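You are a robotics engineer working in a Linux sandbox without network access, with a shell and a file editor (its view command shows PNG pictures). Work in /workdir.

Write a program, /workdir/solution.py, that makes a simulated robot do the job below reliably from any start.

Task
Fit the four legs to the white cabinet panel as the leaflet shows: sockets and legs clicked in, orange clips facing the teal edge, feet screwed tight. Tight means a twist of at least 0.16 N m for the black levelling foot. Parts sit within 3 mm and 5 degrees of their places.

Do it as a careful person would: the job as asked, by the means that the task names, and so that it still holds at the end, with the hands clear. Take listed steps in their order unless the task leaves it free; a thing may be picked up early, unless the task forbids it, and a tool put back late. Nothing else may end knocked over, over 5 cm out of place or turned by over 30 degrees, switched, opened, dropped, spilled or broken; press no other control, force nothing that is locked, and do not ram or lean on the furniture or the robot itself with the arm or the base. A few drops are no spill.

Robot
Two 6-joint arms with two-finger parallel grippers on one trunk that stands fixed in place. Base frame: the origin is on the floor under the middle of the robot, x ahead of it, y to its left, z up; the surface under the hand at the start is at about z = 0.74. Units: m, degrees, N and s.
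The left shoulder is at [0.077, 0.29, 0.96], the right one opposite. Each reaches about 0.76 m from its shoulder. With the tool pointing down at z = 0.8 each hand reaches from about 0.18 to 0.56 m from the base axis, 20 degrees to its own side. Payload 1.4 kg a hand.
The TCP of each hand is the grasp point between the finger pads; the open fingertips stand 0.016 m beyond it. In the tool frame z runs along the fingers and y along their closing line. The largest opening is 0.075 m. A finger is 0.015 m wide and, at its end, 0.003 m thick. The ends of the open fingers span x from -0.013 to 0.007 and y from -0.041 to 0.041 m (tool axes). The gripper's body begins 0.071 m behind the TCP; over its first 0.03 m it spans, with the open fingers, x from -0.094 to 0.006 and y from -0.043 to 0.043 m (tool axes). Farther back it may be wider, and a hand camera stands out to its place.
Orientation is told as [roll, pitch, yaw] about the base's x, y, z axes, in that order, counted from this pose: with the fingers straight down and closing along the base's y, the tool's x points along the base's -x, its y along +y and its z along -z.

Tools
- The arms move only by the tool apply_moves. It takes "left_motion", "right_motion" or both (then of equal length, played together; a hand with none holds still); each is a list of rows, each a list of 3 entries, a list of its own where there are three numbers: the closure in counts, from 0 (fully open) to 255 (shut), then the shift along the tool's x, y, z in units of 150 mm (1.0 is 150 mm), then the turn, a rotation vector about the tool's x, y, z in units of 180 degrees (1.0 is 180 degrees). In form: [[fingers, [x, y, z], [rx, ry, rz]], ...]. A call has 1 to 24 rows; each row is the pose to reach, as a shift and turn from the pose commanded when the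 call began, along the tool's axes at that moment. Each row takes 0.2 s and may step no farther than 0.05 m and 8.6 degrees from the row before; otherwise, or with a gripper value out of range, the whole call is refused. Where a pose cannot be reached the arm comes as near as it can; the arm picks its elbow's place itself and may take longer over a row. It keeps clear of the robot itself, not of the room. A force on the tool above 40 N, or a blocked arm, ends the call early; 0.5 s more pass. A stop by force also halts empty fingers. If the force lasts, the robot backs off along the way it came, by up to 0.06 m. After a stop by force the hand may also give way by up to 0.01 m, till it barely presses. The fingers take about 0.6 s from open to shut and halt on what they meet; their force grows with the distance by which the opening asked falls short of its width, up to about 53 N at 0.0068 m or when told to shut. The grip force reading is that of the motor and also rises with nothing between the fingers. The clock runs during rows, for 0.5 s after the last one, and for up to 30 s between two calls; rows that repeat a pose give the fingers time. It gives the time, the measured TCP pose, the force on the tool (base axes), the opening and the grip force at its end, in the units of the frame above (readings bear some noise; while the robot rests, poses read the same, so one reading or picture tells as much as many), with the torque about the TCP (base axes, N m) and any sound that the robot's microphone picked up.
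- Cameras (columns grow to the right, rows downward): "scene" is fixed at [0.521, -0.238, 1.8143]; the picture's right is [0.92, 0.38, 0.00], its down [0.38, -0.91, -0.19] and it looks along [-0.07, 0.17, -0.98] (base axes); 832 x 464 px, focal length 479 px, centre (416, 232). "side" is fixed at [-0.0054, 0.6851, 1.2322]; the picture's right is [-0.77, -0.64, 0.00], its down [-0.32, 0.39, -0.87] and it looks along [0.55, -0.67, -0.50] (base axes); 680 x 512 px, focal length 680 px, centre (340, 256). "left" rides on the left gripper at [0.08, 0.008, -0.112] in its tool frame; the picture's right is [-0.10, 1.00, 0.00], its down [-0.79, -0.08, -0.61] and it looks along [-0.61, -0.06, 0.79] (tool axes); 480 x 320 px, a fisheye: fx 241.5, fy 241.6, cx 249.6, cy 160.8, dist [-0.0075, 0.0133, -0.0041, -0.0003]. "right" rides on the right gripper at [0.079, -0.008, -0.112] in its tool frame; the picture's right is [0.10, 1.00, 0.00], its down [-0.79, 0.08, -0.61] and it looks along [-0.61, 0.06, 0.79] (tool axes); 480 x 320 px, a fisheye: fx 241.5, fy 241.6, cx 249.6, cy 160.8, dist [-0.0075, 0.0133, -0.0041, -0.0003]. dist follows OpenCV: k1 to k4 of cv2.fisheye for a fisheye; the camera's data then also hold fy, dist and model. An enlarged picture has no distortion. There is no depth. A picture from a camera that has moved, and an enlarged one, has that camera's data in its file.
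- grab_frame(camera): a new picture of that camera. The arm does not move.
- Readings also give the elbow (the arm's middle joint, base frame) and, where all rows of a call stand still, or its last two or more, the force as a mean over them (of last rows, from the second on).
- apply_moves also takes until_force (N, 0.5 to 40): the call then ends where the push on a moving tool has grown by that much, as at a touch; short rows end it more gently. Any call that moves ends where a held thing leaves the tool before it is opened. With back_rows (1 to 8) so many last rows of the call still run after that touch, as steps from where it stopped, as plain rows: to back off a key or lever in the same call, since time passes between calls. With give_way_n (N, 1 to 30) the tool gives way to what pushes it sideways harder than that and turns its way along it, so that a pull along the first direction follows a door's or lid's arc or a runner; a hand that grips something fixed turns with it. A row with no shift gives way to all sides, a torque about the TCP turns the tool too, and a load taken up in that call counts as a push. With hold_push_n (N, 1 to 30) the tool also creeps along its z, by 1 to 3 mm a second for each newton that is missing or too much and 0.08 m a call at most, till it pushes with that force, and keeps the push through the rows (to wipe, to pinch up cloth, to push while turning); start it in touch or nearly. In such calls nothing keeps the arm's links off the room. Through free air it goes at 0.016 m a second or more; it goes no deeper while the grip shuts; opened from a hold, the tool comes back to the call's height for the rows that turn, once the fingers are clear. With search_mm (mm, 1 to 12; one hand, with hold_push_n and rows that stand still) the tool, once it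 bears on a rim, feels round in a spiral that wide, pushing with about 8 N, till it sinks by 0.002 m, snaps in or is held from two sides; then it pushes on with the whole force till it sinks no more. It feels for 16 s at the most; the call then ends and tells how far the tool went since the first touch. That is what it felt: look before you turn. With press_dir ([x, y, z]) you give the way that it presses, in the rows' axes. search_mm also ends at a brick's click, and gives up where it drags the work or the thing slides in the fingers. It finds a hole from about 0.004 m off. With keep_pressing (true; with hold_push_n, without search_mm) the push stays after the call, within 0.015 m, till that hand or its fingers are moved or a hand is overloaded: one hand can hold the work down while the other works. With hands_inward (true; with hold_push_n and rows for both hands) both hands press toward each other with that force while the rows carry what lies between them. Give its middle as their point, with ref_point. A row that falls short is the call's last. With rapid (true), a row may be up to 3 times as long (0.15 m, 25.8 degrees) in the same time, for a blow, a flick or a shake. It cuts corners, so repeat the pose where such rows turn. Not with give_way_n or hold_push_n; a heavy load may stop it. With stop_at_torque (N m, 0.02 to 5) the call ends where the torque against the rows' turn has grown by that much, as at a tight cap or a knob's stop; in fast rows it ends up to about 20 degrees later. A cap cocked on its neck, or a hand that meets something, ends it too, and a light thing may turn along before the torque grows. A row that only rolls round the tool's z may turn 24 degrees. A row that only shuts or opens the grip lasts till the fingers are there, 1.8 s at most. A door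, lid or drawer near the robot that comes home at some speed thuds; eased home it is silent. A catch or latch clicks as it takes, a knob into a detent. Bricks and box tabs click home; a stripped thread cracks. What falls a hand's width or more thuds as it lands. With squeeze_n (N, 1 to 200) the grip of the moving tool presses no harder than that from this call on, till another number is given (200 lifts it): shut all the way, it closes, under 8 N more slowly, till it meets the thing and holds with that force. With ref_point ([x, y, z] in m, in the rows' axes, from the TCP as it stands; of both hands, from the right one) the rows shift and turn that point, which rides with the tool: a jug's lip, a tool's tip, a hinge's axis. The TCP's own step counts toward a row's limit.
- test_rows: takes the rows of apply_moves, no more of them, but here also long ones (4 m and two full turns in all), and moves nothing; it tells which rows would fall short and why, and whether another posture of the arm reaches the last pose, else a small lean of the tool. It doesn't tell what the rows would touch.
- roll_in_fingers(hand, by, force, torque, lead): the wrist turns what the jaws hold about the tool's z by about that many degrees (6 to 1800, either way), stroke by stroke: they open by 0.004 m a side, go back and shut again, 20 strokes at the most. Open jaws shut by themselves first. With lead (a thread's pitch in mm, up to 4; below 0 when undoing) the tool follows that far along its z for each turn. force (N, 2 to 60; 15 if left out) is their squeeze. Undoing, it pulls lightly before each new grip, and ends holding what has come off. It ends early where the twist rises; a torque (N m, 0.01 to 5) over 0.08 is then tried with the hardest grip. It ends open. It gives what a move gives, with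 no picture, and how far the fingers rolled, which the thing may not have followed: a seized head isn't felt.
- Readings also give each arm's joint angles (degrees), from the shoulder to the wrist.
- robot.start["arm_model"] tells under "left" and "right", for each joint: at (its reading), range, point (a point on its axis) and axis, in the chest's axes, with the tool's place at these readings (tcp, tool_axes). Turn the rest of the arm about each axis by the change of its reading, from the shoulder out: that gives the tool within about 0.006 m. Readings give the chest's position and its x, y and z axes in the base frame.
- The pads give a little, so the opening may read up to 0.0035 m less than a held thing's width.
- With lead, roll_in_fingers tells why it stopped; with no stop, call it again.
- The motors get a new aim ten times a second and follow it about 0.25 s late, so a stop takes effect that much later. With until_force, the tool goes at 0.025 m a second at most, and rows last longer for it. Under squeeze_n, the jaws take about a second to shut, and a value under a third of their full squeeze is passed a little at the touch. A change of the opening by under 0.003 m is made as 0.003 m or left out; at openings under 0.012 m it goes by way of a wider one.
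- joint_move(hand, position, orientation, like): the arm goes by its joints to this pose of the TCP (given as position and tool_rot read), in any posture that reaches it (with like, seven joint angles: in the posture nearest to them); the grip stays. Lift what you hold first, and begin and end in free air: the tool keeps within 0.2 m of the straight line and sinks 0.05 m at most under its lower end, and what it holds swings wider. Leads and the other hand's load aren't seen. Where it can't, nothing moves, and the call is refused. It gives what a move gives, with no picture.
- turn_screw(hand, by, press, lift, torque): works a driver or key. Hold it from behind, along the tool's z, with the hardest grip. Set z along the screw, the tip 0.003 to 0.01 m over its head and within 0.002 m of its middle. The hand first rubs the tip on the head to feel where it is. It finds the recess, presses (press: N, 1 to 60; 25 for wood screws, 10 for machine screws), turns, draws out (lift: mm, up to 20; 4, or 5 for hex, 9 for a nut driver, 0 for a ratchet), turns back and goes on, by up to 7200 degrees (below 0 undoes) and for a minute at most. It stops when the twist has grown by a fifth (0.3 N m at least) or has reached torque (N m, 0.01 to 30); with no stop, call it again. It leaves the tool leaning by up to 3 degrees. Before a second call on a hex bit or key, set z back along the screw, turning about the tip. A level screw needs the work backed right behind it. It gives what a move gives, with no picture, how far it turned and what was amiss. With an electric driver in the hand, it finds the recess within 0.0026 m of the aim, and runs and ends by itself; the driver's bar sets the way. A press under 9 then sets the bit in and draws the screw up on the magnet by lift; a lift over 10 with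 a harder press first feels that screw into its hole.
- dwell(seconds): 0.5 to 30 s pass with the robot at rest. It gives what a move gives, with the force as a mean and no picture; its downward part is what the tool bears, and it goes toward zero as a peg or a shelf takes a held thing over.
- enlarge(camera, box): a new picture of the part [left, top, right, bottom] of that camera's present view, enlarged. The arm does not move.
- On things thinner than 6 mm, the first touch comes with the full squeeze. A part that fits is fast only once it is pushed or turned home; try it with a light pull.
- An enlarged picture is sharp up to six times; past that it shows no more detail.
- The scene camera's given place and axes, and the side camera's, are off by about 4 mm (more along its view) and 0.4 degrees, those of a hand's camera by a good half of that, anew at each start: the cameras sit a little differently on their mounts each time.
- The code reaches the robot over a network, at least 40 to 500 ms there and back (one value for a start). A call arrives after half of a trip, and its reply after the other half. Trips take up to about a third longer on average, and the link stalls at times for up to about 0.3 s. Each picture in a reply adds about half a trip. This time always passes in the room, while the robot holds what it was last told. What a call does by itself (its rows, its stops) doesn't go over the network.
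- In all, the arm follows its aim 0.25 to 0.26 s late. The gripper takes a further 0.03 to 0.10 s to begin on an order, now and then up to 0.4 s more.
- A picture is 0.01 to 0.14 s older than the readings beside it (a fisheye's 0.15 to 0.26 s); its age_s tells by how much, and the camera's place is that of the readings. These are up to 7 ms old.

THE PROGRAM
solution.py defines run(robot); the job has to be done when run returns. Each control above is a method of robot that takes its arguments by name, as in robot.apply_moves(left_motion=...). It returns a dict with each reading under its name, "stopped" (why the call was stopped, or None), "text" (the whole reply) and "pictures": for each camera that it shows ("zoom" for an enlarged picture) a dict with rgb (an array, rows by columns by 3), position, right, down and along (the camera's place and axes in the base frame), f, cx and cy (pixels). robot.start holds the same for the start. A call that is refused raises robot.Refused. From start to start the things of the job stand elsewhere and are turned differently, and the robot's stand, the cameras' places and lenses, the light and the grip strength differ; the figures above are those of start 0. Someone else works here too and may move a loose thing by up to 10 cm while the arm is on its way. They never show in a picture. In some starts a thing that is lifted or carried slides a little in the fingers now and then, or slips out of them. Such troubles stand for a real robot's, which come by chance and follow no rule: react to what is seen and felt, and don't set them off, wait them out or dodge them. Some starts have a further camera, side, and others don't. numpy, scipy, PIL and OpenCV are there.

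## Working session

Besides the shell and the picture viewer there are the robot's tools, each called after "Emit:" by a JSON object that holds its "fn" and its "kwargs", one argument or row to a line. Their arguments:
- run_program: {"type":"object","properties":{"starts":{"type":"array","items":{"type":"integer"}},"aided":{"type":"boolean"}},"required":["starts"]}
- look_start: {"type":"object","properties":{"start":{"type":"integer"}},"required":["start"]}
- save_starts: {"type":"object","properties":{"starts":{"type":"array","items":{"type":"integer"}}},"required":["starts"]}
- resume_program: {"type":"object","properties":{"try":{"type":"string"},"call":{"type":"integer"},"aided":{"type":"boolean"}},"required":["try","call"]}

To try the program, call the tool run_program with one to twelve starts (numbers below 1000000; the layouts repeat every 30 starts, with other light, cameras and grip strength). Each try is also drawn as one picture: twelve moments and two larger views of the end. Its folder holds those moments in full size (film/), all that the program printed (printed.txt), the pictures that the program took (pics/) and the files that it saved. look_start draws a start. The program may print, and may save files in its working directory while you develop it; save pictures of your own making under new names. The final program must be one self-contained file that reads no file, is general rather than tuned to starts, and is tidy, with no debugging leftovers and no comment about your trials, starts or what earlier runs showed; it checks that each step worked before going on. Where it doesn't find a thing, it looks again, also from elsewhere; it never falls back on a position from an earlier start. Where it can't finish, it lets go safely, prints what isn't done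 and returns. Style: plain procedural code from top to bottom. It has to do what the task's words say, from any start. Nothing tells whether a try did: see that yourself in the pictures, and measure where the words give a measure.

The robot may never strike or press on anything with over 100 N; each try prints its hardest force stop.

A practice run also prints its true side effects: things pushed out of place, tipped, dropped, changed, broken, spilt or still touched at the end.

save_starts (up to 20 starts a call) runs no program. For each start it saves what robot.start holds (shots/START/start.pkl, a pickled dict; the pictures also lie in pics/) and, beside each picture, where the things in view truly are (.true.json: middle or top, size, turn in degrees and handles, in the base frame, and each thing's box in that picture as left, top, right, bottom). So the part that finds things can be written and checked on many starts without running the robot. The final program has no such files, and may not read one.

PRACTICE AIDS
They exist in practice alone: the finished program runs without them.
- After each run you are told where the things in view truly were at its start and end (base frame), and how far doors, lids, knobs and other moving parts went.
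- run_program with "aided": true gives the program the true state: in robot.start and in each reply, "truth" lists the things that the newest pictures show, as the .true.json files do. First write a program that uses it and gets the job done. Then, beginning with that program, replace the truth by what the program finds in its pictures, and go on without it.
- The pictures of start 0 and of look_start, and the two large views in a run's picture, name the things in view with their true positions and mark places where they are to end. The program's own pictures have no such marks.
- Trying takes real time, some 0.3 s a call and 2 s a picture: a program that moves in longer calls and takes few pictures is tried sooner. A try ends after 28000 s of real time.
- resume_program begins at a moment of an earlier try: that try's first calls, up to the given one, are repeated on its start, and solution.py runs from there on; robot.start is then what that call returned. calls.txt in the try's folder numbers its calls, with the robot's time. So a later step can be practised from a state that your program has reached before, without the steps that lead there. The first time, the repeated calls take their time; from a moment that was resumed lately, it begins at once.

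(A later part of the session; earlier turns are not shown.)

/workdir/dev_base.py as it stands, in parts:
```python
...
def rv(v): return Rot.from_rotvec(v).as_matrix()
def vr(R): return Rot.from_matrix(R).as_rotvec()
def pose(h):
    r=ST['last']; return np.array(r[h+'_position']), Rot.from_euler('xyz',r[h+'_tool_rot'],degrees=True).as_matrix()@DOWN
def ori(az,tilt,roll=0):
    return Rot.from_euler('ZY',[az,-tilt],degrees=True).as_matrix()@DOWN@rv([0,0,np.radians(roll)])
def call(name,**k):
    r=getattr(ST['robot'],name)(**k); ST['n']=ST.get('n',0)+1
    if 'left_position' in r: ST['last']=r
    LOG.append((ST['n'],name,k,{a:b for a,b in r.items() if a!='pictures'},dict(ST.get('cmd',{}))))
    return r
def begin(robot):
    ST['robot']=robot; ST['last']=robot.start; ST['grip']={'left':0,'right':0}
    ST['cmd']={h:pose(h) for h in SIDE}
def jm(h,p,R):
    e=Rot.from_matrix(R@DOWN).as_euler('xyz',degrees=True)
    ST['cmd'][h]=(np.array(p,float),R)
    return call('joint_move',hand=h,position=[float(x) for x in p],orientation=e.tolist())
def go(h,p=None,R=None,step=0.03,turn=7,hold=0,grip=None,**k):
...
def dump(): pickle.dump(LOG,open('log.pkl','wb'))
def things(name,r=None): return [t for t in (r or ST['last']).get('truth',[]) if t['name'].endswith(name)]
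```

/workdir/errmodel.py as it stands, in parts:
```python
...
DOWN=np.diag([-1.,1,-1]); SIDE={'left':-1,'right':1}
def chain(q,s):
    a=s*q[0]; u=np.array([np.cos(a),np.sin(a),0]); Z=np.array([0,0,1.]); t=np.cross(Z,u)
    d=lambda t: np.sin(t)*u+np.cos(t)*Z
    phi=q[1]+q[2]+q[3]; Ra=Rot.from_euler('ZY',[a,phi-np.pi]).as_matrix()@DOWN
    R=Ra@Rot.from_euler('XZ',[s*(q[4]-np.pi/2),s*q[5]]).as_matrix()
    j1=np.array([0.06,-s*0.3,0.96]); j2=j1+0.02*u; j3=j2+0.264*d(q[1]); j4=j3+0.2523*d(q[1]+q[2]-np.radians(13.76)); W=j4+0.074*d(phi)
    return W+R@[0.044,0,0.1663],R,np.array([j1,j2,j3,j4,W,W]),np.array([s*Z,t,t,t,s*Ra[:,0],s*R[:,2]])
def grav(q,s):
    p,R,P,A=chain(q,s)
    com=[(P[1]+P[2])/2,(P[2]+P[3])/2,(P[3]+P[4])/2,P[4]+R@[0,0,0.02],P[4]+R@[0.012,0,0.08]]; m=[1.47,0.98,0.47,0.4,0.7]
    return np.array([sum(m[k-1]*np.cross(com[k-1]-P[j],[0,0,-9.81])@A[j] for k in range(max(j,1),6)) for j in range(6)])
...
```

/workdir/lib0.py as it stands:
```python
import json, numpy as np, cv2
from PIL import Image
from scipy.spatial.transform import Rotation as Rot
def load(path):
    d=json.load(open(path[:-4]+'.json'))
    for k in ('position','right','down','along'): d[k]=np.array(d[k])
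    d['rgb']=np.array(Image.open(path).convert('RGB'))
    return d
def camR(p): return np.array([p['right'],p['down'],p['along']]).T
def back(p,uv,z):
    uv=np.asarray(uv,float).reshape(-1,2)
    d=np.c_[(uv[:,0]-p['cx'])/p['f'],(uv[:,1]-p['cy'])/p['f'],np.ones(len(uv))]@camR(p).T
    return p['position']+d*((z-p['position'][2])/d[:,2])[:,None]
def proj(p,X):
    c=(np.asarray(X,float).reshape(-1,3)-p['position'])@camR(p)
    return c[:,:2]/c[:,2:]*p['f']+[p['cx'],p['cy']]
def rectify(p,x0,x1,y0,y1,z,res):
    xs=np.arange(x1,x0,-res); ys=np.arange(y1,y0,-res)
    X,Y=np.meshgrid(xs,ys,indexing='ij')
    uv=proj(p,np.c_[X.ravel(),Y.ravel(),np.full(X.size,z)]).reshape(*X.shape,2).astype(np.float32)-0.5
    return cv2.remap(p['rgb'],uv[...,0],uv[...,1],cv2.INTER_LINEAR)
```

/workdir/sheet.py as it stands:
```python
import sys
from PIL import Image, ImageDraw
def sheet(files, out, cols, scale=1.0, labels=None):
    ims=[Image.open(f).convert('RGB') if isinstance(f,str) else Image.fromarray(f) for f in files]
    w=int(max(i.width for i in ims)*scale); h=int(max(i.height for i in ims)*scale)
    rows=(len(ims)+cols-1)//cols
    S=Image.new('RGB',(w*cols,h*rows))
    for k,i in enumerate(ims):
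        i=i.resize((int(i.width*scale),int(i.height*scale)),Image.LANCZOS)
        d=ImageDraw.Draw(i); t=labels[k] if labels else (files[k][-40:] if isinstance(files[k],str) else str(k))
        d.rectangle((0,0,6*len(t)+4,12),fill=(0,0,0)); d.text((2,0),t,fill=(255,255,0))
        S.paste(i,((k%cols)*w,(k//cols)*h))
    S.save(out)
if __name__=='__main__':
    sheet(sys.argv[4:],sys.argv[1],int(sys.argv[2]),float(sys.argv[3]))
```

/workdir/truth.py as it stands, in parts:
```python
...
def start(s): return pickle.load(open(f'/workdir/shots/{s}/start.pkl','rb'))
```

```bash
cd /workdir; cat > lagan.py <<'E'
from errmodel import *
def ik(p,R,s):
    W=p-R@[0.044,0,0.1663]; d=W-[0.06,-s*0.3,0.96]; a=np.arctan2(d[1],d[0]); u=np.array([np.cos(a),np.sin(a),0])
    phi=np.arctan2(R[:,2]@u,R[2,2])%(2*np.pi)
    M=(Rot.from_euler('ZY',[a,phi-np.pi]).as_matrix()@DOWN).T@R
    b=np.arctan2(-M[1,2],M[2,2]); c=np.arctan2(-M[0,1],M[0,0])
    r=d@u-0.02-0.074*np.sin(phi); z=d[2]-0.074*np.cos(phi); D=np.hypot(r,z)
    e=np.arccos(np.clip((D*D-0.264**2-0.2523**2)/(2*0.264*0.2523),-1,1))
    q2=np.arctan2(r,z)-np.arctan2(0.2523*np.sin(e),0.264+0.2523*np.cos(e)); q3=e+np.radians(13.76)
    return np.array([s*a,q2,q3,phi-q2-q3,np.pi/2+s*b,s*c])
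if __name__=='__main__':
  L=pickle.load(open(sys.argv[1]+'/log.pkl','rb')); prev=None
  for e in L[:90]:
    if e[1]!='apply_moves': continue
    h='right'; r=e[3]; s=1
    qc=np.degrees(ik(*e[4][h],s)); q=np.degrees(ik(np.array(r[h+'_position']),Rot.from_euler('xyz',r[h+'_tool_rot'],degrees=True).as_matrix()@DOWN,s))
    p,R,P,A=chain(np.radians(q),s); tau=np.array([A[j]@(np.cross(p-P[j],r[h+'_wrist_force'])+r[h+'_torque']) for j in range(6)])
    if prev is not None and (e[0]<30 or e[0]>47): print(e[0],'dcmd',(qc-prev).round(1),'lag',(q-qc).round(2),'tau',tau.round(2))
    prev=qc
E
python3 lagan.py runs/004_start0
```

```text
5 dcmd [ -1.    3.5 -20.   34.3   2.9  11.8] lag [ 0.37 -0.59  0.93 -0.96 -0.08 -0.03] tau [ 0.38  0.36  0.23  0.04 -0.15  0.01]
7 dcmd [ -9.   -4.6  11.9 -14.7  -4.2 -10.9] lag [-0.11  0.56 -0.04 -0.12  0.23  0.16] tau [-0.04  0.04 -0.47 -0.39  0.03  0.02]
9 dcmd [ -8.4   6.5 -16.9  38.5  -2.9  14.8] lag [-0.01  0.18 -0.5   0.24  0.1  -0.42] tau [ 0.44  0.95  2.23  1.7  -0.05 -0.18]
11 dcmd [ -2.1  -6.5  11.  -20.6 -25.3 -68.5] lag [ 0.21 -0.03 -0.08  0.05  0.41  0.57] tau [ 0.46  0.52  0.75  0.44 -0.11  0.08]
13 dcmd [  9.5  16.7 -26.6  19.2  11.2   0. ] lag [ 0.02 -0.14 -0.59  0.14 -0.43  0.17] tau [ 0.08 -0.23 -0.83 -0.79 -0.06 -0.13]
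15 dcmd [ -7.2 -23.2  32.  -16.4   8.3  35.2] lag [ 0.1   0.66 -0.5   0.42 -0.26 -0.24] tau [-0.08 -0.14 -0.74 -0.56 -0.01 -0.07]
17 dcmd [ -3.5  14.2 -21.6  13.4  16.4  54.2] lag [ 0.15 -0.53  0.42 -0.38 -0.34 -0.03] tau [ 0.13 -0.35 -0.43 -0.24 -0.04  0.03]
19 dcmd [ 16.5   2.6  -4.1 -11.2 -18.9 -56.2] lag [-0.06  0.09 -0.53 -0.07  0.14  0.16] tau [-0.19  0.97  1.66  1.2   0.11  0.08]
21 dcmd [ -2.9   4.2 -13.3  27.1   1.9 -17.5] lag [ 0.15 -0.22 -0.36 -0.08 -0.41 -0.06] tau [ 0.21  0.56  0.99  0.84 -0.12  0.09]
23 dcmd [  4.2 -12.2  41.4 -59.7  13.5  41.7] lag [-0.07  0.72 -0.51  0.45 -0.35 -0.17] tau [ 0.03 -0.26 -0.71 -0.43 -0.03 -0.03]
25 dcmd [ 6.1 -8.1 -7.5 26.6 -7.5 -8.5] lag [-0.41  0.58 -0.42  0.16  0.08  0.19] tau [-0.1   1.27  2.56  1.67  0.09  0.08]
27 dcmd [-21.5  -7.2  13.6   5.7 -11.4 -35.7] lag [-0.08  0.52 -0.03 -0.36  0.17  0.21] tau [ 0.38 -0.04 -1.08 -0.94 -0.14  0.01]
29 dcmd [  4.3   4.2  -5.9   3.   -4.8 -13.2] lag [-0.13 -0.26  0.22 -0.21  0.12 -0.08] tau [ 0.53  0.71  2.4   1.72 -0.18  0.26]
49 dcmd [ 0.  -0.2 -0.2  0.4  0.   0. ] lag [ 0.27 -0.45  0.7  -0.79  0.58  0.43] tau [ 0.38  0.18  0.64  0.48 -0.11  0.07]
51 dcmd [ 0.  -0.2 -0.2  0.4  0.   0. ] lag [ 0.29 -0.23  0.7  -0.7   0.66  0.47] tau [ 0.14  0.31  0.57  0.34 -0.05  0.01]
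53 dcmd [ 0.  -0.2 -0.2  0.4  0.   0. ] lag [ 0.27 -0.17  0.46 -0.62  0.66  0.45] tau [ 0.05  0.39  0.81  0.52 -0.02  0.02]
55 dcmd [ 0.   0.2  0.2 -0.4  0.   0. ] lag [ 0.29 -0.31  0.27 -0.3   0.66  0.46] tau [ 0.14 -0.19 -0.09  0.02 -0.04  0.05]
57 dcmd [ 0.   0.2  0.2 -0.4  0.   0. ] lag [ 0.26 -0.39  0.02  0.03  0.66  0.43] tau [-0.14  0.11  0.22  0.17  0.09 -0.01]
59 dcmd [ 0.   0.2  0.2 -0.4  0.   0. ] lag [ 0.32 -0.43  0.11  0.09  0.66  0.49] tau [-0.01 -0.19  0.22  0.32  0.02  0.02]
61 dcmd [ 0.   0.2  0.2 -0.4  0.   0. ] lag [ 0.23 -0.5   0.16 -0.01  0.55  0.41] tau [ 0.11 -0.49 -0.26  0.06 -0.03  0.02]
63 dcmd [-0.1  0.4 -0.6  0.2 -0.  -0.1] lag [ 0.23 -0.25  0.3  -0.39  0.65  0.41] tau [ 0.54  0.19  1.12  0.91 -0.21  0.07]
65 dcmd [-0.1  0.4 -0.6  0.2 -0.  -0.1] lag [ 0.27 -0.26  0.24 -0.41  0.67  0.44] tau [-0.    0.35  0.91  0.68  0.01  0.  ]
67 dcmd [-0.1  0.4 -0.6  0.2 -0.  -0.1] lag [ 0.22 -0.45  0.5  -0.43  0.27  0.11] tau [ 0.28  0.05  0.42  0.36 -0.1   0.04]
69 dcmd [ 0.1 -0.4  0.6 -0.2  0.   0.1] lag [ 0.12 -0.12 -0.03 -0.23  0.24  0.01] tau [ 0.32 -0.28 -0.47 -0.3  -0.11  0.03]
71 dcmd [ 0.1 -0.4  0.6 -0.2  0.   0.1] lag [ 0.07  0.18 -0.22  0.07  0.29 -0.03] tau [ 0.29 -0.07 -0.4  -0.32 -0.09  0.03]
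73 dcmd [ 0.1 -0.4  0.6 -0.2  0.   0.1] lag [-0.03  0.57 -0.29  0.24  0.19 -0.21] tau [ 0.05  0.2  -0.66 -0.68  0.03  0.02]
75 dcmd [ 0.1 -0.4  0.6 -0.2  0.   0.1] lag [-0.1   0.74 -0.36  0.24  0.17 -0.27] tau [ 0.08 -0.21 -0.8  -0.63 -0.01  0.04]
77 dcmd [ 0.2  0.2 -0.4  0.1  0.1  0.2] lag [-0.21  0.58 -0.06  0.1   0.14 -0.38] tau [-0.51  0.41  0.08 -0.17  0.23 -0.05]
79 dcmd [ 0.2  0.2 -0.4  0.2  0.1  0.2] lag [-0.11  0.29  0.12 -0.1   0.06 -0.39] tau [-0.19  0.54  0.53  0.2   0.11 -0.08]
81 dcmd [ 0.2  0.2 -0.4  0.2  0.1  0.2] lag [-0.12  0.08  0.32 -0.41 -0.01 -0.4 ] tau [ 0.07  0.14  0.42  0.33  0.02 -0.05]
83 dcmd [-0.2 -0.2  0.4 -0.2 -0.1 -0.2] lag [ 0.04  0.31  0.05 -0.15  0.04 -0.15] tau [-0.21 -0.21 -0.44 -0.28  0.11  0.01]
85 dcmd [-0.2 -0.2  0.4 -0.2 -0.1 -0.2] lag [ 0.13  0.36  0.12 -0.06  0.17  0.04] tau [-0.45 -0.19 -0.83 -0.64  0.22 -0.01]
87 dcmd [-0.2 -0.2  0.4 -0.1 -0.1 -0.2] lag [ 0.18  0.6  -0.13  0.06  0.17  0.09] tau [-0.4  -0.12 -0.61 -0.48  0.17  0.03]
89 dcmd [-0.2 -0.2  0.4 -0.1 -0.1 -0.2] lag [ 0.15  0.68 -0.35  0.19  0.26  0.06] tau [ 0.44 -0.05 -0.8  -0.68 -0.15  0.1 ]
```

```bash
cd /workdir; cat > exp.py <<'E'
def run(robot):
    begin(robot)
    h='left'; cam=robot.start['pictures']['side']; out=[]
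    jm('right',[0.25,-0.45,1.0],DOWN)
    p=np.array([0.40,0.20,0.93])
    def shot():
        r=call('enlarge',camera='side',box=[230,0,610,286]); out.append((r['pictures']['zoom'],ST['last'],h))
    for az,grip in ((40,0),(-50,0),(-50,255),(40,255)):
        jm(h,p,ori(az,0)); go(h,hold=4,grip=grip); shot()
    pickle.dump(out,open('g.pkl','wb'))
E
cat dev_base.py exp.py > solution.py
```

```text
(no output)
```

Emit:
{"fn": "run_program", "kwargs": {
  "starts": [0]
}}

```text
start 0: the program ran to its end; ended at 14 s after 13 calls; force stops 0; side effects: none; picture: runs/005_start0/film.png
truly, at the start (base frame, m): white cabinet panel middle [0.452, -0.03, 0.749], turned -90.0 degrees; orange plinth clip middle [0.747, 0.214, 0.748], turned -70.0 degrees; orange plinth clip middle [0.66, -0.362, 0.748], turned -156.0 degrees; black leg socket middle [0.421, 0.191, 0.764], turned -82.0 degrees; grey cabinet leg middle [0.302, 0.321, 0.756], turned 141.0 degrees; black levelling foot middle [0.542, 0.313, 0.757], turned -110.0 degrees; black leg socket middle [0.44, -0.247, 0.764], turned -90.0 degrees; grey cabinet leg middle [0.34, -0.398, 0.756], turned -73.0 degrees; black levelling foot middle [0.268, -0.184, 0.757], turned 81.0 degrees; black leg socket middle [0.573, 0.201, 0.76], turned -158.0 degrees; grey cabinet leg middle [0.304, 0.194, 0.756], turned -56.0 degrees; black levelling foot middle [0.274, 0.101, 0.757], turned 166.0 degrees; black leg socket middle [0.584, -0.243, 0.76], turned -147.0 degrees; grey cabinet leg middle [0.473, -0.359, 0.756], turned -105.0 degrees; black levelling foot middle [0.327, -0.294, 0.757], turned -22.0 degrees; socket rack middle [0.485, -0.247, 0.748], turned -90.0 degrees
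truly, at the end (base frame, m): white cabinet panel middle [0.452, -0.03, 0.749], turned -90.0 degrees; orange plinth clip middle [0.747, 0.214, 0.748], turned -70.0 degrees; orange plinth clip middle [0.66, -0.362, 0.748], turned -156.0 degrees; black leg socket middle [0.421, 0.191, 0.764], turned -82.0 degrees; grey cabinet leg middle [0.302, 0.321, 0.756], turned 141.0 degrees; black levelling foot middle [0.542, 0.313, 0.757], turned -110.0 degrees; black leg socket middle [0.44, -0.247, 0.764], turned -90.0 degrees; grey cabinet leg middle [0.34, -0.398, 0.756], turned -73.0 degrees; black levelling foot middle [0.268, -0.184, 0.757], turned 81.0 degrees; black leg socket middle [0.573, 0.201, 0.76], turned -158.0 degrees; grey cabinet leg middle [0.304, 0.194, 0.756], turned -56.0 degrees; black levelling foot middle [0.274, 0.101, 0.757], turned 166.0 degrees; black leg socket middle [0.584, -0.243, 0.76], turned -147.0 degrees; grey cabinet leg middle [0.473, -0.359, 0.756], turned -105.0 degrees; black levelling foot middle [0.327, -0.294, 0.757], turned -22.0 degrees; socket rack middle [0.466, 0.197, 0.748], turned -82.0 degrees
```

```bash
cd /workdir; python3 - <<'E'
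from lib0 import *
from errmodel import *
import glob
from sheet import sheet
D=pickle.load(open(sorted(glob.glob('runs/*/g.pkl'))[-1],'rb'))
x=np.zeros(36); x[:6]=[-0.42,0.64,-0.94,-4.09,-0.52,4.95]; x[6:12]=[0,0.03,0.09,0.17,-0.19,0]; x[24:30]=[-21.6,2.77,0.53,0.14,-1.06,0]
ims=[]
for k,(pic,r,h) in enumerate(D):
    s=-1; q=np.radians(np.delete(r['left_joint angles'],2)); q=q+np.radians(x[:6]+x[6:12]*grav(q,s)); p,R,_,_=chain(q,s)
    Rb=Rot.from_rotvec(np.radians(x[27:30])).as_matrix(); b=np.array([0.06,-s*0.3,0.92]); p=b+Rb@(p-b)+x[24:27]*1e-3; R=Rb@R
    ax=R[:,0] if k in(0,3) else R[:,1]
    a=np.arange(-0.15,0.15,0.0005); z=np.arange(-0.25,0.03,0.0005); Z,A=np.meshgrid(z,a,indexing='ij')
    o=p if k in (0,3) else p
    uv=proj(pic,o+A.reshape(-1,1)*ax+Z.reshape(-1,1)*R[:,2]).reshape(*A.shape,2).astype(np.float32)
    im=cv2.remap(pic['rgb'],uv[...,0],uv[...,1],cv2.INTER_LINEAR); im=(255*(im/255.)**0.55).astype(np.uint8)
    im[20::40,:,0]=200; im[:,20::40,0]=200; im[500,:]=(0,255,0); im[:,300]=(0,255,0)
    ims.append(im); print(R.T@(pic['position']-p))
sheet(ims,'v/a.png',2,1.3)
E
```

```text
[-0.08  0.61 -0.34]
[ 0.6   0.08 -0.35]
[ 0.6   0.08 -0.35]
[-0.07  0.61 -0.34]
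```

View /workdir/v/a.png

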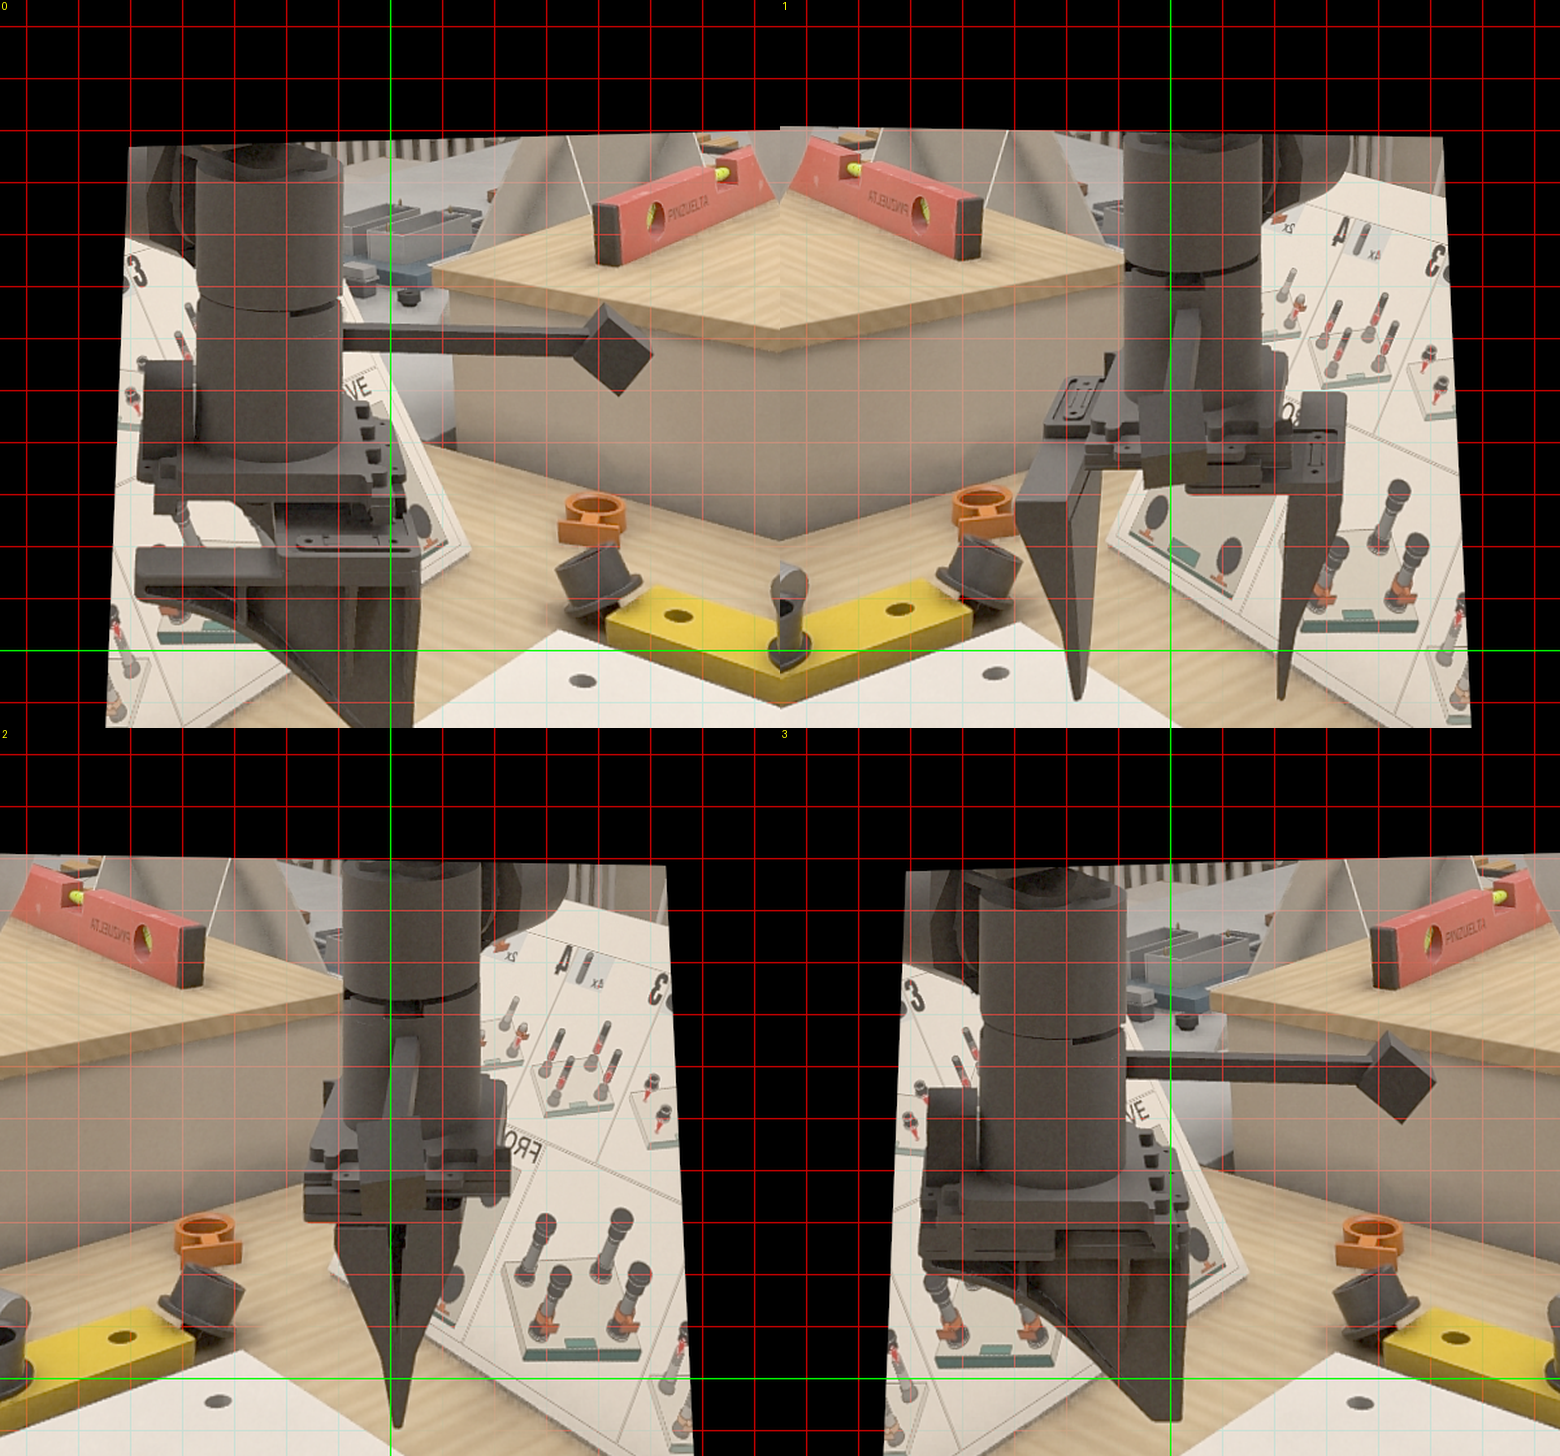

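```bash
cd /workdir; cat >> dev_base.py <<'E'

def chain(q,s):
    a=s*q[0]; u=np.array([np.cos(a),np.sin(a),0]); Z=np.array([0,0,1.]); t=np.cross(Z,u)
    d=lambda t: np.sin(t)*u+np.cos(t)*Z
    phi=q[1]+q[2]+q[3]; Ra=Rot.from_euler('ZY',[a,phi-np.pi]).as_matrix()@DOWN
    R=Ra@Rot.from_euler('XZ',[s*(q[4]-np.pi/2),s*q[5]]).as_matrix()
    j1=np.array([0.06,-s*0.3,0.96]); j2=j1+0.02*u; j3=j2+0.264*d(q[1]); j4=j3+0.2523*d(q[1]+q[2]-np.radians(13.76)); W=j4+0.074*d(phi)
    return W+R@[0.044,0,0.1663],R,np.array([j1,j2,j3,j4,W,W]),np.array([s*Z,t,t,t,s*Ra[:,0],s*R[:,2]])
def grav(q,s):
    p,R,P,A=chain(q,s)
    com=[(P[1]+P[2])/2,(P[2]+P[3])/2,(P[3]+P[4])/2,P[4]+R@[0,0,0.02],P[4]+R@[0.012,0,0.08]]; m=[1.47,0.98,0.47,0.4,0.7]
    return np.array([sum(m[k-1]*np.cross(com[k-1]-P[j],[0,0,-9.81])@A[j] for k in range(max(j,1),6)) for j in range(6)])
def ik(p,R,s):
    W=p-R@[0.044,0,0.1663]; d=W-[0.06,-s*0.3,0.96]; a=np.arctan2(d[1],d[0]); u=np.array([np.cos(a),np.sin(a),0])
    phi=np.arctan2(R[:,2]@u,R[2,2])%(2*np.pi)
    M=(Rot.from_euler('ZY',[a,phi-np.pi]).as_matrix()@DOWN).T@R
    b=np.arctan2(-M[1,2],M[2,2]); c=np.arctan2(-M[0,1],M[0,0])
    r=d@u-0.02-0.074*np.sin(phi); z=d[2]-0.074*np.cos(phi); D=np.hypot(r,z)
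    e=np.arccos(np.clip((D*D-0.264**2-0.2523**2)/(2*0.264*0.2523),-1,1))
    q2=np.arctan2(r,z)-np.arctan2(0.2523*np.sin(e),0.264+0.2523*np.cos(e)); q3=e+np.radians(13.76)
    return np.array([s*a,q2,q3,phi-q2-q3,np.pi/2+s*b,s*c])
CAL={'left':([-0.42,0.64,-0.94,-4.09,-0.52,4.95],[0,0.03,0.09,0.17,-0.19,0],[-21.6,2.77,0.53,0.14,-1.06,0]),
     'right':([0.53,0.65,-0.25,2.3,1.45,1.34],[0,0.01,0.14,0.32,0.29,0],[10.57,-1.01,-0.74,-0.27,-1.06,0])}
def true_of(h,p,R):
    s=SIDE[h]; o,g,b=map(np.array,CAL[h]); q=ik(p,R,s); p,R,_,_=chain(q+np.radians(o+g*grav(q,s)),s)
    Rb=rv(np.radians(b[3:])); c=np.array([0.06,-s*0.3,0.92]); return c+Rb@(p-c)+b[:3]*1e-3,Rb@R
def read_of(h,p,R):
    s=SIDE[h]; o,g,b=map(np.array,CAL[h]); Rb=rv(np.radians(b[3:])); c=np.array([0.06,-s*0.3,0.92])
    q=ik(c+Rb.T@(p-b[:3]*1e-3-c),Rb.T@R,s); q=q-np.radians(o); q=q-np.radians(g*grav(q,s)); return chain(q,s)[:2]
def tpose(h): return true_of(h,*pose(h))
def tgo(h,p,R,fine=0,**k):
    pr,Rr=read_of(h,np.array(p,float),R); r=go(h,pr,Rr,**k)
    for i in range(fine):
        pm,Rm=pose(h); c=ST['cmd'][h]
        if np.linalg.norm(pm-pr)<0.0006: break
        r=go(h,c[0]+(pr-pm)*0.8,rv(0.8*vr(Rr@Rm.T))@c[1],hold=1)
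    return r
OUT=[]
def note(h,tag='',watch=None):
    r=ST['last']; p,R=tpose(h); c=ST['cmd'][h]; pm,Rm=pose(h); s=SIDE[h]
    extra=[f'{k}: {v}' for k,v in r.items() if not k.startswith(('left_','right_','chest','time','text','truth','pictures','stopped')) and 'joints allow' not in k]
    w=''
    if watch:
        T=things(watch)
        if T: t=min(T,key=lambda t:np.linalg.norm(np.array(t['centre'])-p)); w=f"{t['centre']} y{t['yaw']} t{t['tilt']}"
    line=f"{ST['n']} {tag} p{(p*1000).round(1)} lag{((pm-c[0])*1000).round(1)} q{np.degrees(ik(pm,Rm,s)-ik(*c,s)).round(1)} F{r.get(h+'_mean force',r[h+'_wrist_force'])} T{r[h+'_torque']} g{r[h+'_finger_gap']} {w} {r['stopped'] or ''} {extra or ''}"
    open('notes.txt','a').write(line+'\n')
def snap(cam,box=None,name=None):
    r=call('enlarge',camera=cam,box=box) if box is not None else call('grab_frame',camera=cam)
    pic=list(r['pictures'].values())[0]; from PIL import Image
    if name: Image.fromarray(pic['rgb']).save(f'z_{ST["n"]:03d}_{name}.png')
    if 'truth' in r: ST['last']=dict(ST['last'],truth=r['truth'])
    return pic
def around(cam,P,m):
    c=ST['robot'].start['pictures'][cam]; d=np.array(P)-c['position']; z=d@c['along']; u=c['cx']+c['f']*(d@c['right'])/z; v=c['cy']+c['f']*(d@c['down'])/z; k=c['f']*m/z
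    return [int(u-k),int(v-k),int(u+k),int(v+k)]
np.set_printoptions(linewidth=200,suppress=True)
E
cat > exp.py <<'E'
def run(robot):
    begin(robot); h='left'
    jm('right',[0.25,-0.45,1.0],DOWN)
    for sock,hole,tilt,az in (([0.421,0.191],[0.380,0.075],0,-20),):
        R=ori(az,tilt); s=np.array(sock+[0.775]); t=np.array(hole+[0.777])
        jm(h,*read_of(h,s+[0,0,0.1],R))
        tgo(h,s+[0,0,0.05],R,fine=2); snap(h,[150,40,350,240],'above'); note(h,'above','socket')
        tgo(h,s,R,fine=3,step=0.015); note(h,'at','socket')
        go(h,grip=255); note(h,'shut','socket'); snap(h,[150,40,350,240],'shut'); note(h,'shut','socket')
        tgo(h,s+[0,0,0.07],R,step=0.015); note(h,'lift','socket')
        tgo(h,t+[0,0,0.05],R,fine=2); snap(h,[150,40,350,240],'held'); note(h,'over','socket')
        tgo(h,t+[0,0,0.016],R,fine=4); snap('side',around('side',t,0.06),'side'); note(h,'near','socket')
        p0,R0=ST['cmd'][h]
        for i in range(1,24):
            r=go(h,p0-[0,0,0.002*i],R0,hold=2); note(h,f'push{i}','socket')
            if r['stopped'] or abs(r[h+'_wrist_force'][2])>30: break
        snap('side',around('side',t,0.06),'side'); note(h,'end','socket')
        go(h,*pose(h),hold=2); note(h,'relax','socket')
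        go(h,grip=0); tgo(h,t+[0,0,0.1],R); snap(h,[150,40,350,240],'after'); note(h,'up','socket')
    dump()
E
cat dev_base.py exp.py > solution.py
```

```text
(no output)
```

Emit:
{"fn": "run_program", "kwargs": {
  "starts": [0],
  "aided": true
}}

```text
start 0: the program ran to its end; ended at 57 s after 50 calls; force stops 0; side effects: none; picture: runs/006_start0/film.png
truly, at the start (base frame, m): white cabinet panel middle [0.452, -0.03, 0.749], turned -90.0 degrees; orange plinth clip middle [0.747, 0.214, 0.748], turned -70.0 degrees; orange plinth clip middle [0.66, -0.362, 0.748], turned -156.0 degrees; black leg socket middle [0.421, 0.191, 0.764], turned -82.0 degrees; grey cabinet leg middle [0.302, 0.321, 0.756], turned 141.0 degrees; black levelling foot middle [0.542, 0.313, 0.757], turned -110.0 degrees; black leg socket middle [0.44, -0.247, 0.764], turned -90.0 degrees; grey cabinet leg middle [0.34, -0.398, 0.756], turned -73.0 degrees; black levelling foot middle [0.268, -0.184, 0.757], turned 81.0 degrees; black leg socket middle [0.573, 0.201, 0.76], turned -158.0 degrees; grey cabinet leg middle [0.304, 0.194, 0.756], turned -56.0 degrees; black levelling foot middle [0.274, 0.101, 0.757], turned 166.0 degrees; black leg socket middle [0.584, -0.243, 0.76], turned -147.0 degrees; grey cabinet leg middle [0.473, -0.359, 0.756], turned -105.0 degrees; black levelling foot middle [0.327, -0.294, 0.757], turned -22.0 degrees; socket rack middle [0.485, -0.247, 0.748], turned -90.0 degrees
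truly, at the end (base frame, m): white cabinet panel middle [0.452, -0.03, 0.749], turned -90.0 degrees; orange plinth clip middle [0.747, 0.214, 0.748], turned -70.0 degrees; orange plinth clip middle [0.66, -0.362, 0.748], turned -156.0 degrees; black leg socket middle [0.381, 0.075, 0.771], turned -82.0 degrees; grey cabinet leg middle [0.302, 0.321, 0.756], turned 141.0 degrees; black levelling foot middle [0.542, 0.313, 0.757], turned -110.0 degrees; black leg socket middle [0.44, -0.247, 0.764], turned -90.0 degrees; grey cabinet leg middle [0.34, -0.398, 0.756], turned -73.0 degrees; black levelling foot middle [0.268, -0.184, 0.757], turned 81.0 degrees; black leg socket middle [0.573, 0.201, 0.76], turned -158.0 degrees; grey cabinet leg middle [0.304, 0.194, 0.756], turned -56.0 degrees; black levelling foot middle [0.274, 0.101, 0.757], turned 166.0 degrees; black leg socket middle [0.584, -0.243, 0.76], turned -147.0 degrees; grey cabinet leg middle [0.473, -0.359, 0.756], turned -105.0 degrees; black levelling foot middle [0.327, -0.294, 0.757], turned -22.0 degrees; socket rack middle [0.465, 0.197, 0.748], turned -82.0 degrees
```

```bash
cd /workdir; R=$(ls -d runs/* | tail -1); cat $R/notes.txt; python3 sheet.py v/a.png 3 0.8 $R/z_*.png
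```

```text
6 above p[419.3 191.4 822.4] lag[-0.3  0.8  0.3] q[-0.1  0.1 -0.2  0.4  0.   0.1] F[-0.1, -0.1, 0.6] T[-0.02, 0.05, 0.02] g0.075 [0.421, 0.191, 0.764] y-82.0 t0  
9 at p[420.8 191.5 774.9] lag[ 0.4 -1.   2.1] q[ 0.2 -0.3 -0.   0.1  0.1 -0. ] F[0.5, 0.1, 0.1] T[0.0, -0.03, -0.01] g0.075 [0.421, 0.191, 0.764] y-82.0 t0  
10 shut p[420.8 191.9 774.4] lag[ 0.3 -0.6  1.6] q[ 0.1 -0.4  0.2 -0.2  0.  -0.1] F[2.02, -1.15, 0.9] T[0.04, 0.0, 0.05] g0.054 [0.421, 0.191, 0.764] y-82.0 t0  
11 shut p[420.8 191.9 774.4] lag[ 0.3 -0.6  1.6] q[ 0.1 -0.4  0.2 -0.2  0.  -0.1] F[2.02, -1.15, 0.9] T[0.04, 0.0, 0.05] g0.054 [0.421, 0.191, 0.764] y-82.0 t0  
12 lift p[422.  190.1 839.9] lag[ 1.1 -0.9 -4.9] q[ 0.1  1.2 -0.9  0.2 -0.  -0. ] F[-0.3, 0.6, -1.5] T[0.0, -0.05, 0.0] g0.054 [0.424, 0.19, 0.829] y-82.0 t0  
16 over p[379.2  76.  826.1] lag[0.3 0.1 2.1] q[-0.   0.  -0.6  0.7  0.1  0.1] F[-0.3, 0.4, 0.2] T[0.06, 0.04, -0.02] g0.054 [0.38, 0.076, 0.816] y-82.0 t0  
22 near p[380.2  74.6 792. ] lag[ 0.   0.5 -0.3] q[-0.1 -0.1  0.2 -0.1 -0.1  0.1] F[-7.4, 5.2, 1.0] T[-0.04, -0.01, -0.02] g0.054 [0.381, 0.075, 0.782] y-82.0 t0  
23 push1 p[380.6  74.3 791.3] lag[0.4 0.2 1. ] q[-0.1 -0.1 -0.1  0.2 -0.1  0.2] F[-2.21, 1.56, 0.62] T[-0.03, 0.01, 0.01] g0.054 [0.381, 0.075, 0.781] y-82.0 t0  
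24 push2 p[381.1  74.  789.9] lag[ 0.9 -0.1  1.5] q[-0.1 -0.3  0.1 -0.1 -0.   0.1] F[2.98, -1.77, 0.13] T[0.01, 0.04, 0.01] g0.054 [0.382, 0.074, 0.779] y-82.0 t0  
25 push3 p[381.   74.2 788.8] lag[0.8 0.1 2.4] q[-0.1 -0.4  0.1 -0.  -0.   0.1] F[0.16, -0.38, 0.96] T[0.03, 0.06, 0.02] g0.054 [0.382, 0.074, 0.778] y-82.0 t0  
26 push4 p[379.9  74.5 786.9] lag[-0.3  0.4  2.6] q[-0.1 -0.5  0.2  0.1 -0.1  0.1] F[-2.69, 1.79, 1.42] T[0.03, 0.02, 0.02] g0.054 [0.381, 0.075, 0.777] y-82.0 t2  
27 push5 p[379.9  75.  786.3] lag[-0.3  0.9  4. ] q[-0.1 -0.6  0.1  0.5 -0.1  0.1] F[-0.81, 0.77, 2.22] T[-0.03, -0.04, 0.03] g0.054 [0.381, 0.075, 0.776] y-82.0 t2  
28 push6 p[380.   74.8 786.1] lag[-0.2  0.7  5.8] q[-0.1 -0.7 -0.1  0.8 -0.1  0.1] F[-2.82, 1.52, 2.39] T[-0.05, -0.08, 0.01] g0.054 [0.381, 0.075, 0.776] y-82.0 t2  
29 push7 p[379.7  74.5 785.9] lag[-0.5  0.4  7.6] q[-0.1 -0.9 -0.1  1.  -0.1  0.1] F[-0.21, 0.63, 3.0] T[-0.03, 0.0, 0.04] g0.054 [0.381, 0.075, 0.776] y-82.0 t2  
30 push8 p[380.   74.4 785.7] lag[-0.2  0.3  9.4] q[-0.1 -1.1 -0.4  1.4 -0.1  0.1] F[-1.02, 1.23, 3.78] T[-0.01, 0.0, 0.02] g0.054 [0.381, 0.075, 0.775] y-82.0 t2  
31 push9 p[380.1  74.5 785.2] lag[-0.1  0.4 10.9] q[-0.1 -1.2 -0.4  1.6 -0.1  0.1] F[-0.66, 0.39, 4.42] T[-0.08, -0.02, 0.02] g0.054 [0.381, 0.075, 0.775] y-82.0 t2  
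32 push10 p[380.3  74.7 785. ] lag[ 0.   0.6 12.7] q[-0.1 -1.4 -0.5  1.9 -0.1  0.1] F[-1.45, 1.11, 5.33] T[0.0, 0.0, 0.01] g0.054 [0.381, 0.075, 0.775] y-82.0 t2  
33 push11 p[380.3  74.6 784.4] lag[ 0.   0.5 14.2] q[-0.1 -1.5 -0.8  2.3 -0.1  0.1] F[-2.52, 1.57, 6.19] T[-0.06, -0.05, 0.01] g0.054 [0.381, 0.075, 0.774] y-82.0 t2  
34 push12 p[380.2  74.5 783.9] lag[-0.1  0.4 15.7] q[-0.1 -1.6 -0.8  2.5 -0.1  0.1] F[-1.76, 1.56, 6.91] T[-0.04, -0.08, 0.01] g0.054 [0.381, 0.075, 0.774] y-82.0 t2  
35 push13 p[380.2  74.7 782.9] lag[-0.1  0.6 16.6] q[-0.1 -1.9 -0.6  2.5 -0.1  0.1] F[1.52, -1.11, 5.74] T[0.02, 0.07, 0.05] g0.054 [0.381, 0.075, 0.773] y-82.0 t2  
36 push14 p[379.7  74.3 782.3] lag[-0.6  0.2 18.1] q[-0.  -2.1 -0.6  2.7 -0.1  0.1] F[-1.65, 1.43, 7.77] T[-0.02, -0.06, 0.02] g0.054 [0.381, 0.075, 0.772] y-82.0 t2  
37 push15 p[380.1  74.8 782.1] lag[-0.2  0.7 19.8] q[-0.1 -2.3 -0.7  2.9 -0.1  0.1] F[-3.56, 2.0, 8.8] T[-0.07, -0.14, 0.01] g0.054 [0.381, 0.075, 0.772] y-82.0 t2  
38 push16 p[380.3  74.8 781.5] lag[ 0.   0.7 21.3] q[-0.1 -2.4 -0.8  3.2 -0.1  0.1] F[-1.34, 0.63, 8.86] T[-0.02, -0.08, 0.02] g0.054 [0.381, 0.075, 0.772] y-82.0 t2  
39 push17 p[380.   74.3 781.3] lag[-0.3  0.2 23.1] q[-0.  -2.6 -0.9  3.4 -0.1  0.1] F[-1.09, 1.43, 10.02] T[-0.06, -0.11, 0.05] g0.054 [0.381, 0.075, 0.772] y-82.0 t2  
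40 push18 p[380.2  74.6 781.3] lag[-0.1  0.5 25.1] q[-0.1 -2.8 -0.9  3.7 -0.1  0.1] F[-2.5, 1.48, 10.49] T[-0.05, -0.05, 0.05] g0.054 [0.381, 0.075, 0.772] y-82.0 t2  
41 push19 p[380.2  74.5 781. ] lag[-0.1  0.4 26.8] q[-0.1 -2.9 -1.2  4.2 -0.1  0.1] F[-3.25, 1.99, 11.3] T[-0.05, -0.12, 0.06] g0.054 [0.381, 0.075, 0.771] y-82.0 t2  
42 push20 p[380.   74.6 781.2] lag[-0.3  0.5 29. ] q[-0.1 -3.2 -1.2  4.4 -0.1  0.1] F[-3.05, 2.19, 11.72] T[-0.05, -0.15, 0.02] g0.054 [0.381, 0.075, 0.771] y-82.0 t2  
43 push21 p[380.2  74.7 780.9] lag[-0.1  0.6 30.7] q[-0.1 -3.3 -1.4  4.9 -0.1  0.1] F[-4.31, 2.61, 12.73] T[0.01, -0.1, 0.04] g0.054 [0.381, 0.075, 0.771] y-82.0 t2  
44 push22 p[380.5  75.  780.4] lag[ 0.2  0.8 32.3] q[-0.2 -3.4 -1.7  5.3 -0.1  0. ] F[-3.81, 2.54, 13.49] T[-0.09, -0.2, 0.03] g0.054 [0.381, 0.075, 0.771] y-82.0 t2  
45 push23 p[380.5  75.1 780.4] lag[ 0.2  0.9 34.3] q[-0.2 -3.6 -1.7  5.6 -0.1  0. ] F[-3.42, 1.85, 14.27] T[-0.06, -0.14, 0.02] g0.054 [0.381, 0.075, 0.771] y-82.0 t2  
46 end p[380.5  75.1 780.4] lag[ 0.2  0.9 34.3] q[-0.2 -3.6 -1.7  5.6 -0.1  0. ] F[-3.42, 1.85, 14.27] T[-0.06, -0.14, 0.02] g0.054 [0.381, 0.075, 0.771] y-82.0 t2  
47 relax p[380.4  75.1 780.9] lag[-0.1  0.   0.4] q[-0.  -0.1  0.   0.  -0.1 -0.1] F[0.79, -0.63, -0.32] T[0.05, 0.04, 0.03] g0.054 [0.381, 0.075, 0.771] y-82.0 t2  
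50 up p[381.5  75.3 873.5] lag[ 1.5  0.2 -3.3] q[-0.1  1.  -0.9  0.4 -0.1 -0.2] F[-1.0, -0.2, -1.9] T[-0.03, -0.07, 0.01] g0.075 [0.381, 0.075, 0.771] y-82.0 t2  
```

View /workdir/v/a.png

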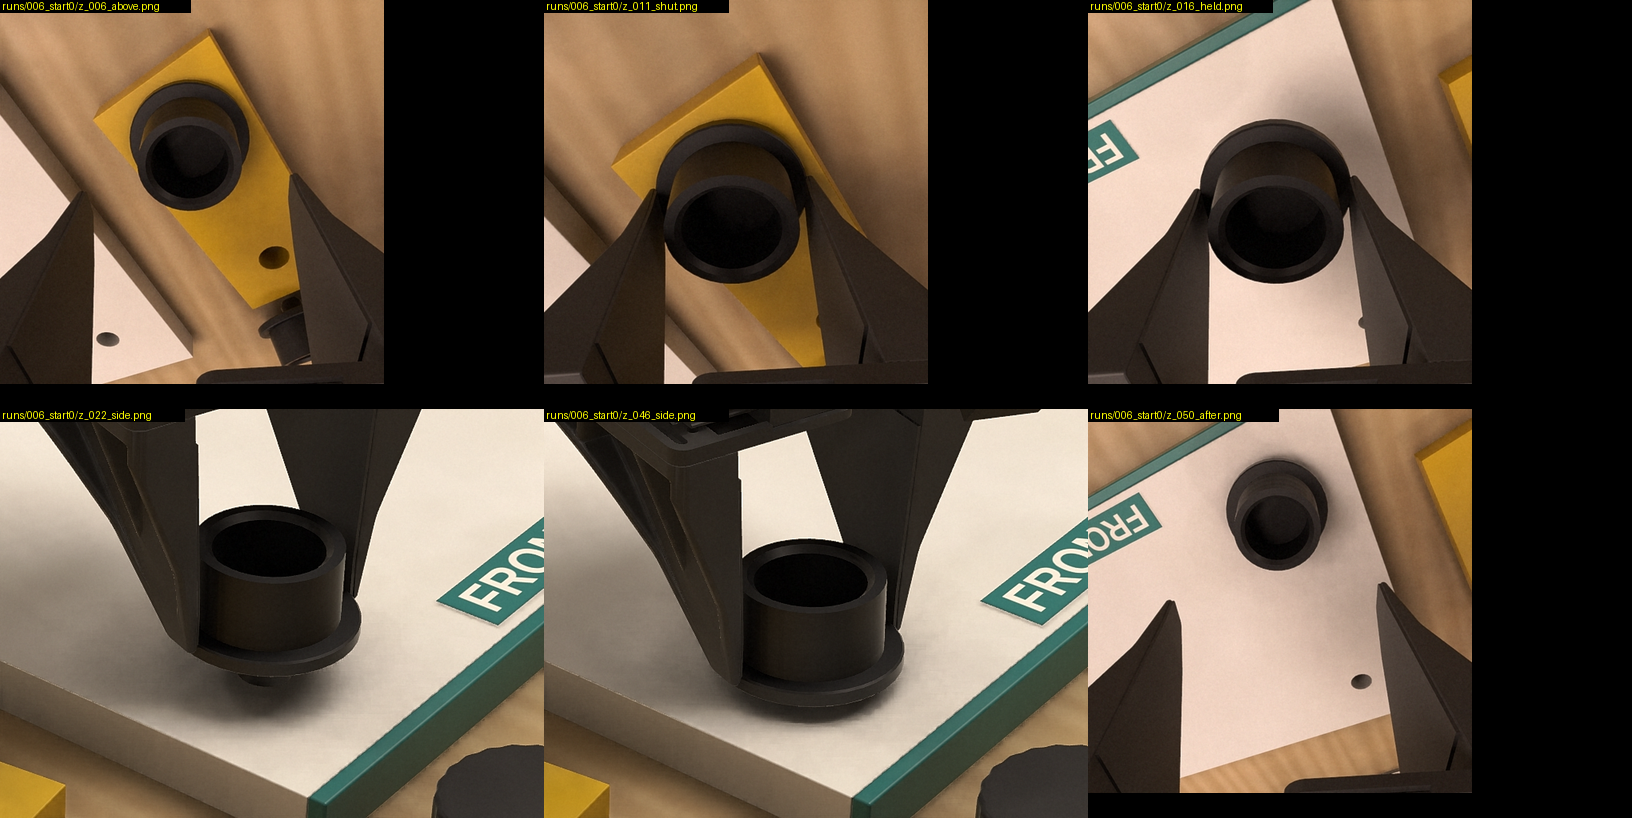

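```bash
cd /workdir; cat >> dev_base.py <<'E'
KP=np.array([80,80,80,10,10,10.])
def loaded(h,p,R,F,T=(0,0,0)):
    s=SIDE[h]; q=ik(*read_of(h,np.array(p,float),R),s); pp,RR,P,A=chain(q,s)
    tau=np.array([A[j]@(np.cross(pp-P[j],F)+T) for j in range(6)])
    return chain(q+tau*(1/KP+np.radians([0.03,0.03,0.1,0.28,0.25,0.2])),s)[:2]
def press(h,p,R,forces,watch):
    for f in forces:
        r=go(h,*loaded(h,p,R,np.array([0,0,-f])),hold=2,turn=3,step=0.015); note(h,f'push{f} rot{np.degrees(vr(tpose(h)[1]@R.T)).round(1)}',watch)
        if r['stopped'] or 'click' in r['text']: break
    return r
def relax(h):
    go(h,*pose(h),hold=2,turn=5); go(h,*pose(h),hold=1)
def shut(h): go(h,grip=255,hold=3)
E
cat > exp.py <<'E'
def run(robot):
    begin(robot)
    for h,sock,hole,tilt,az,az2 in (('right',[0.440,-0.247],[0.530,-0.135],35,10,20),('left',[0.421,0.191],[0.380,0.075],0,-20,-20),):
        R=ori(az,tilt); s=np.array(sock+[0.779]); t=np.array(hole+[0.781])
        jm('left' if h=='right' else 'right',[0.25,0.45*SIDE[h],1.0],DOWN)
        jm(h,*read_of(h,s+[0,0,0.1],R))
        tgo(h,s+[0,0,0.05],R,fine=1)
        tgo(h,s,R,fine=3,step=0.015); note(h,'at','socket')
        shut(h); note(h,'shut','socket')
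        tgo(h,s+[0,0,0.07],R,step=0.015); R=ori(az2,tilt)
        tgo(h,t+[0,0,0.05],R,fine=1); snap(h,[150,40,350,240],'held'); note(h,'over','socket')
        tgo(h,t+[0,0,0.015],R,fine=4); note(h,'near','socket')
        press(h,t+[0,0,0.006],R,range(0,38,3),'socket')
        snap('side',around('side',t,0.06),'side'); note(h,'end','socket')
        relax(h); note(h,'relax','socket')
        go(h,grip=0); tgo(h,t+[0,0,0.1],R); snap(h,[150,40,350,240],'after'); note(h,'up','socket')
    h='left'; a=22; R=ori(34,-a); e=np.array([np.cos(np.radians(34)),np.sin(np.radians(34)),0]); s=np.array([0.304,0.194,0.757])+0.028*e
    tgo(h,s+[0,0,0.1],R); go(h,grip=70); tgo(h,s+[0,0,0.04],R,fine=1); snap(h,[100,0,400,300],'leg')
    tgo(h,s+[0,0,0.003],R,fine=3,step=0.015); note(h,'at','cabinet leg'); shut(h); snap(h,[100,0,400,300],'leg'); note(h,'shut','cabinet leg')
    tgo(h,s+[0,0,0.17],R); R=ori(-35,90-a); t=np.array([0.380,0.075,0.762+0.078])
    tgo(h,t+[0,0,0.09],R); tgo(h,t+[0,0,0.03],R,fine=4); snap(h,[100,0,400,300],'leg'); snap('side',around('side',t-[0,0,0.02],0.08),'side'); note(h,'near','cabinet leg')
    dump()
E
cat dev_base.py exp.py > solution.py
```

```text
(no output)
```

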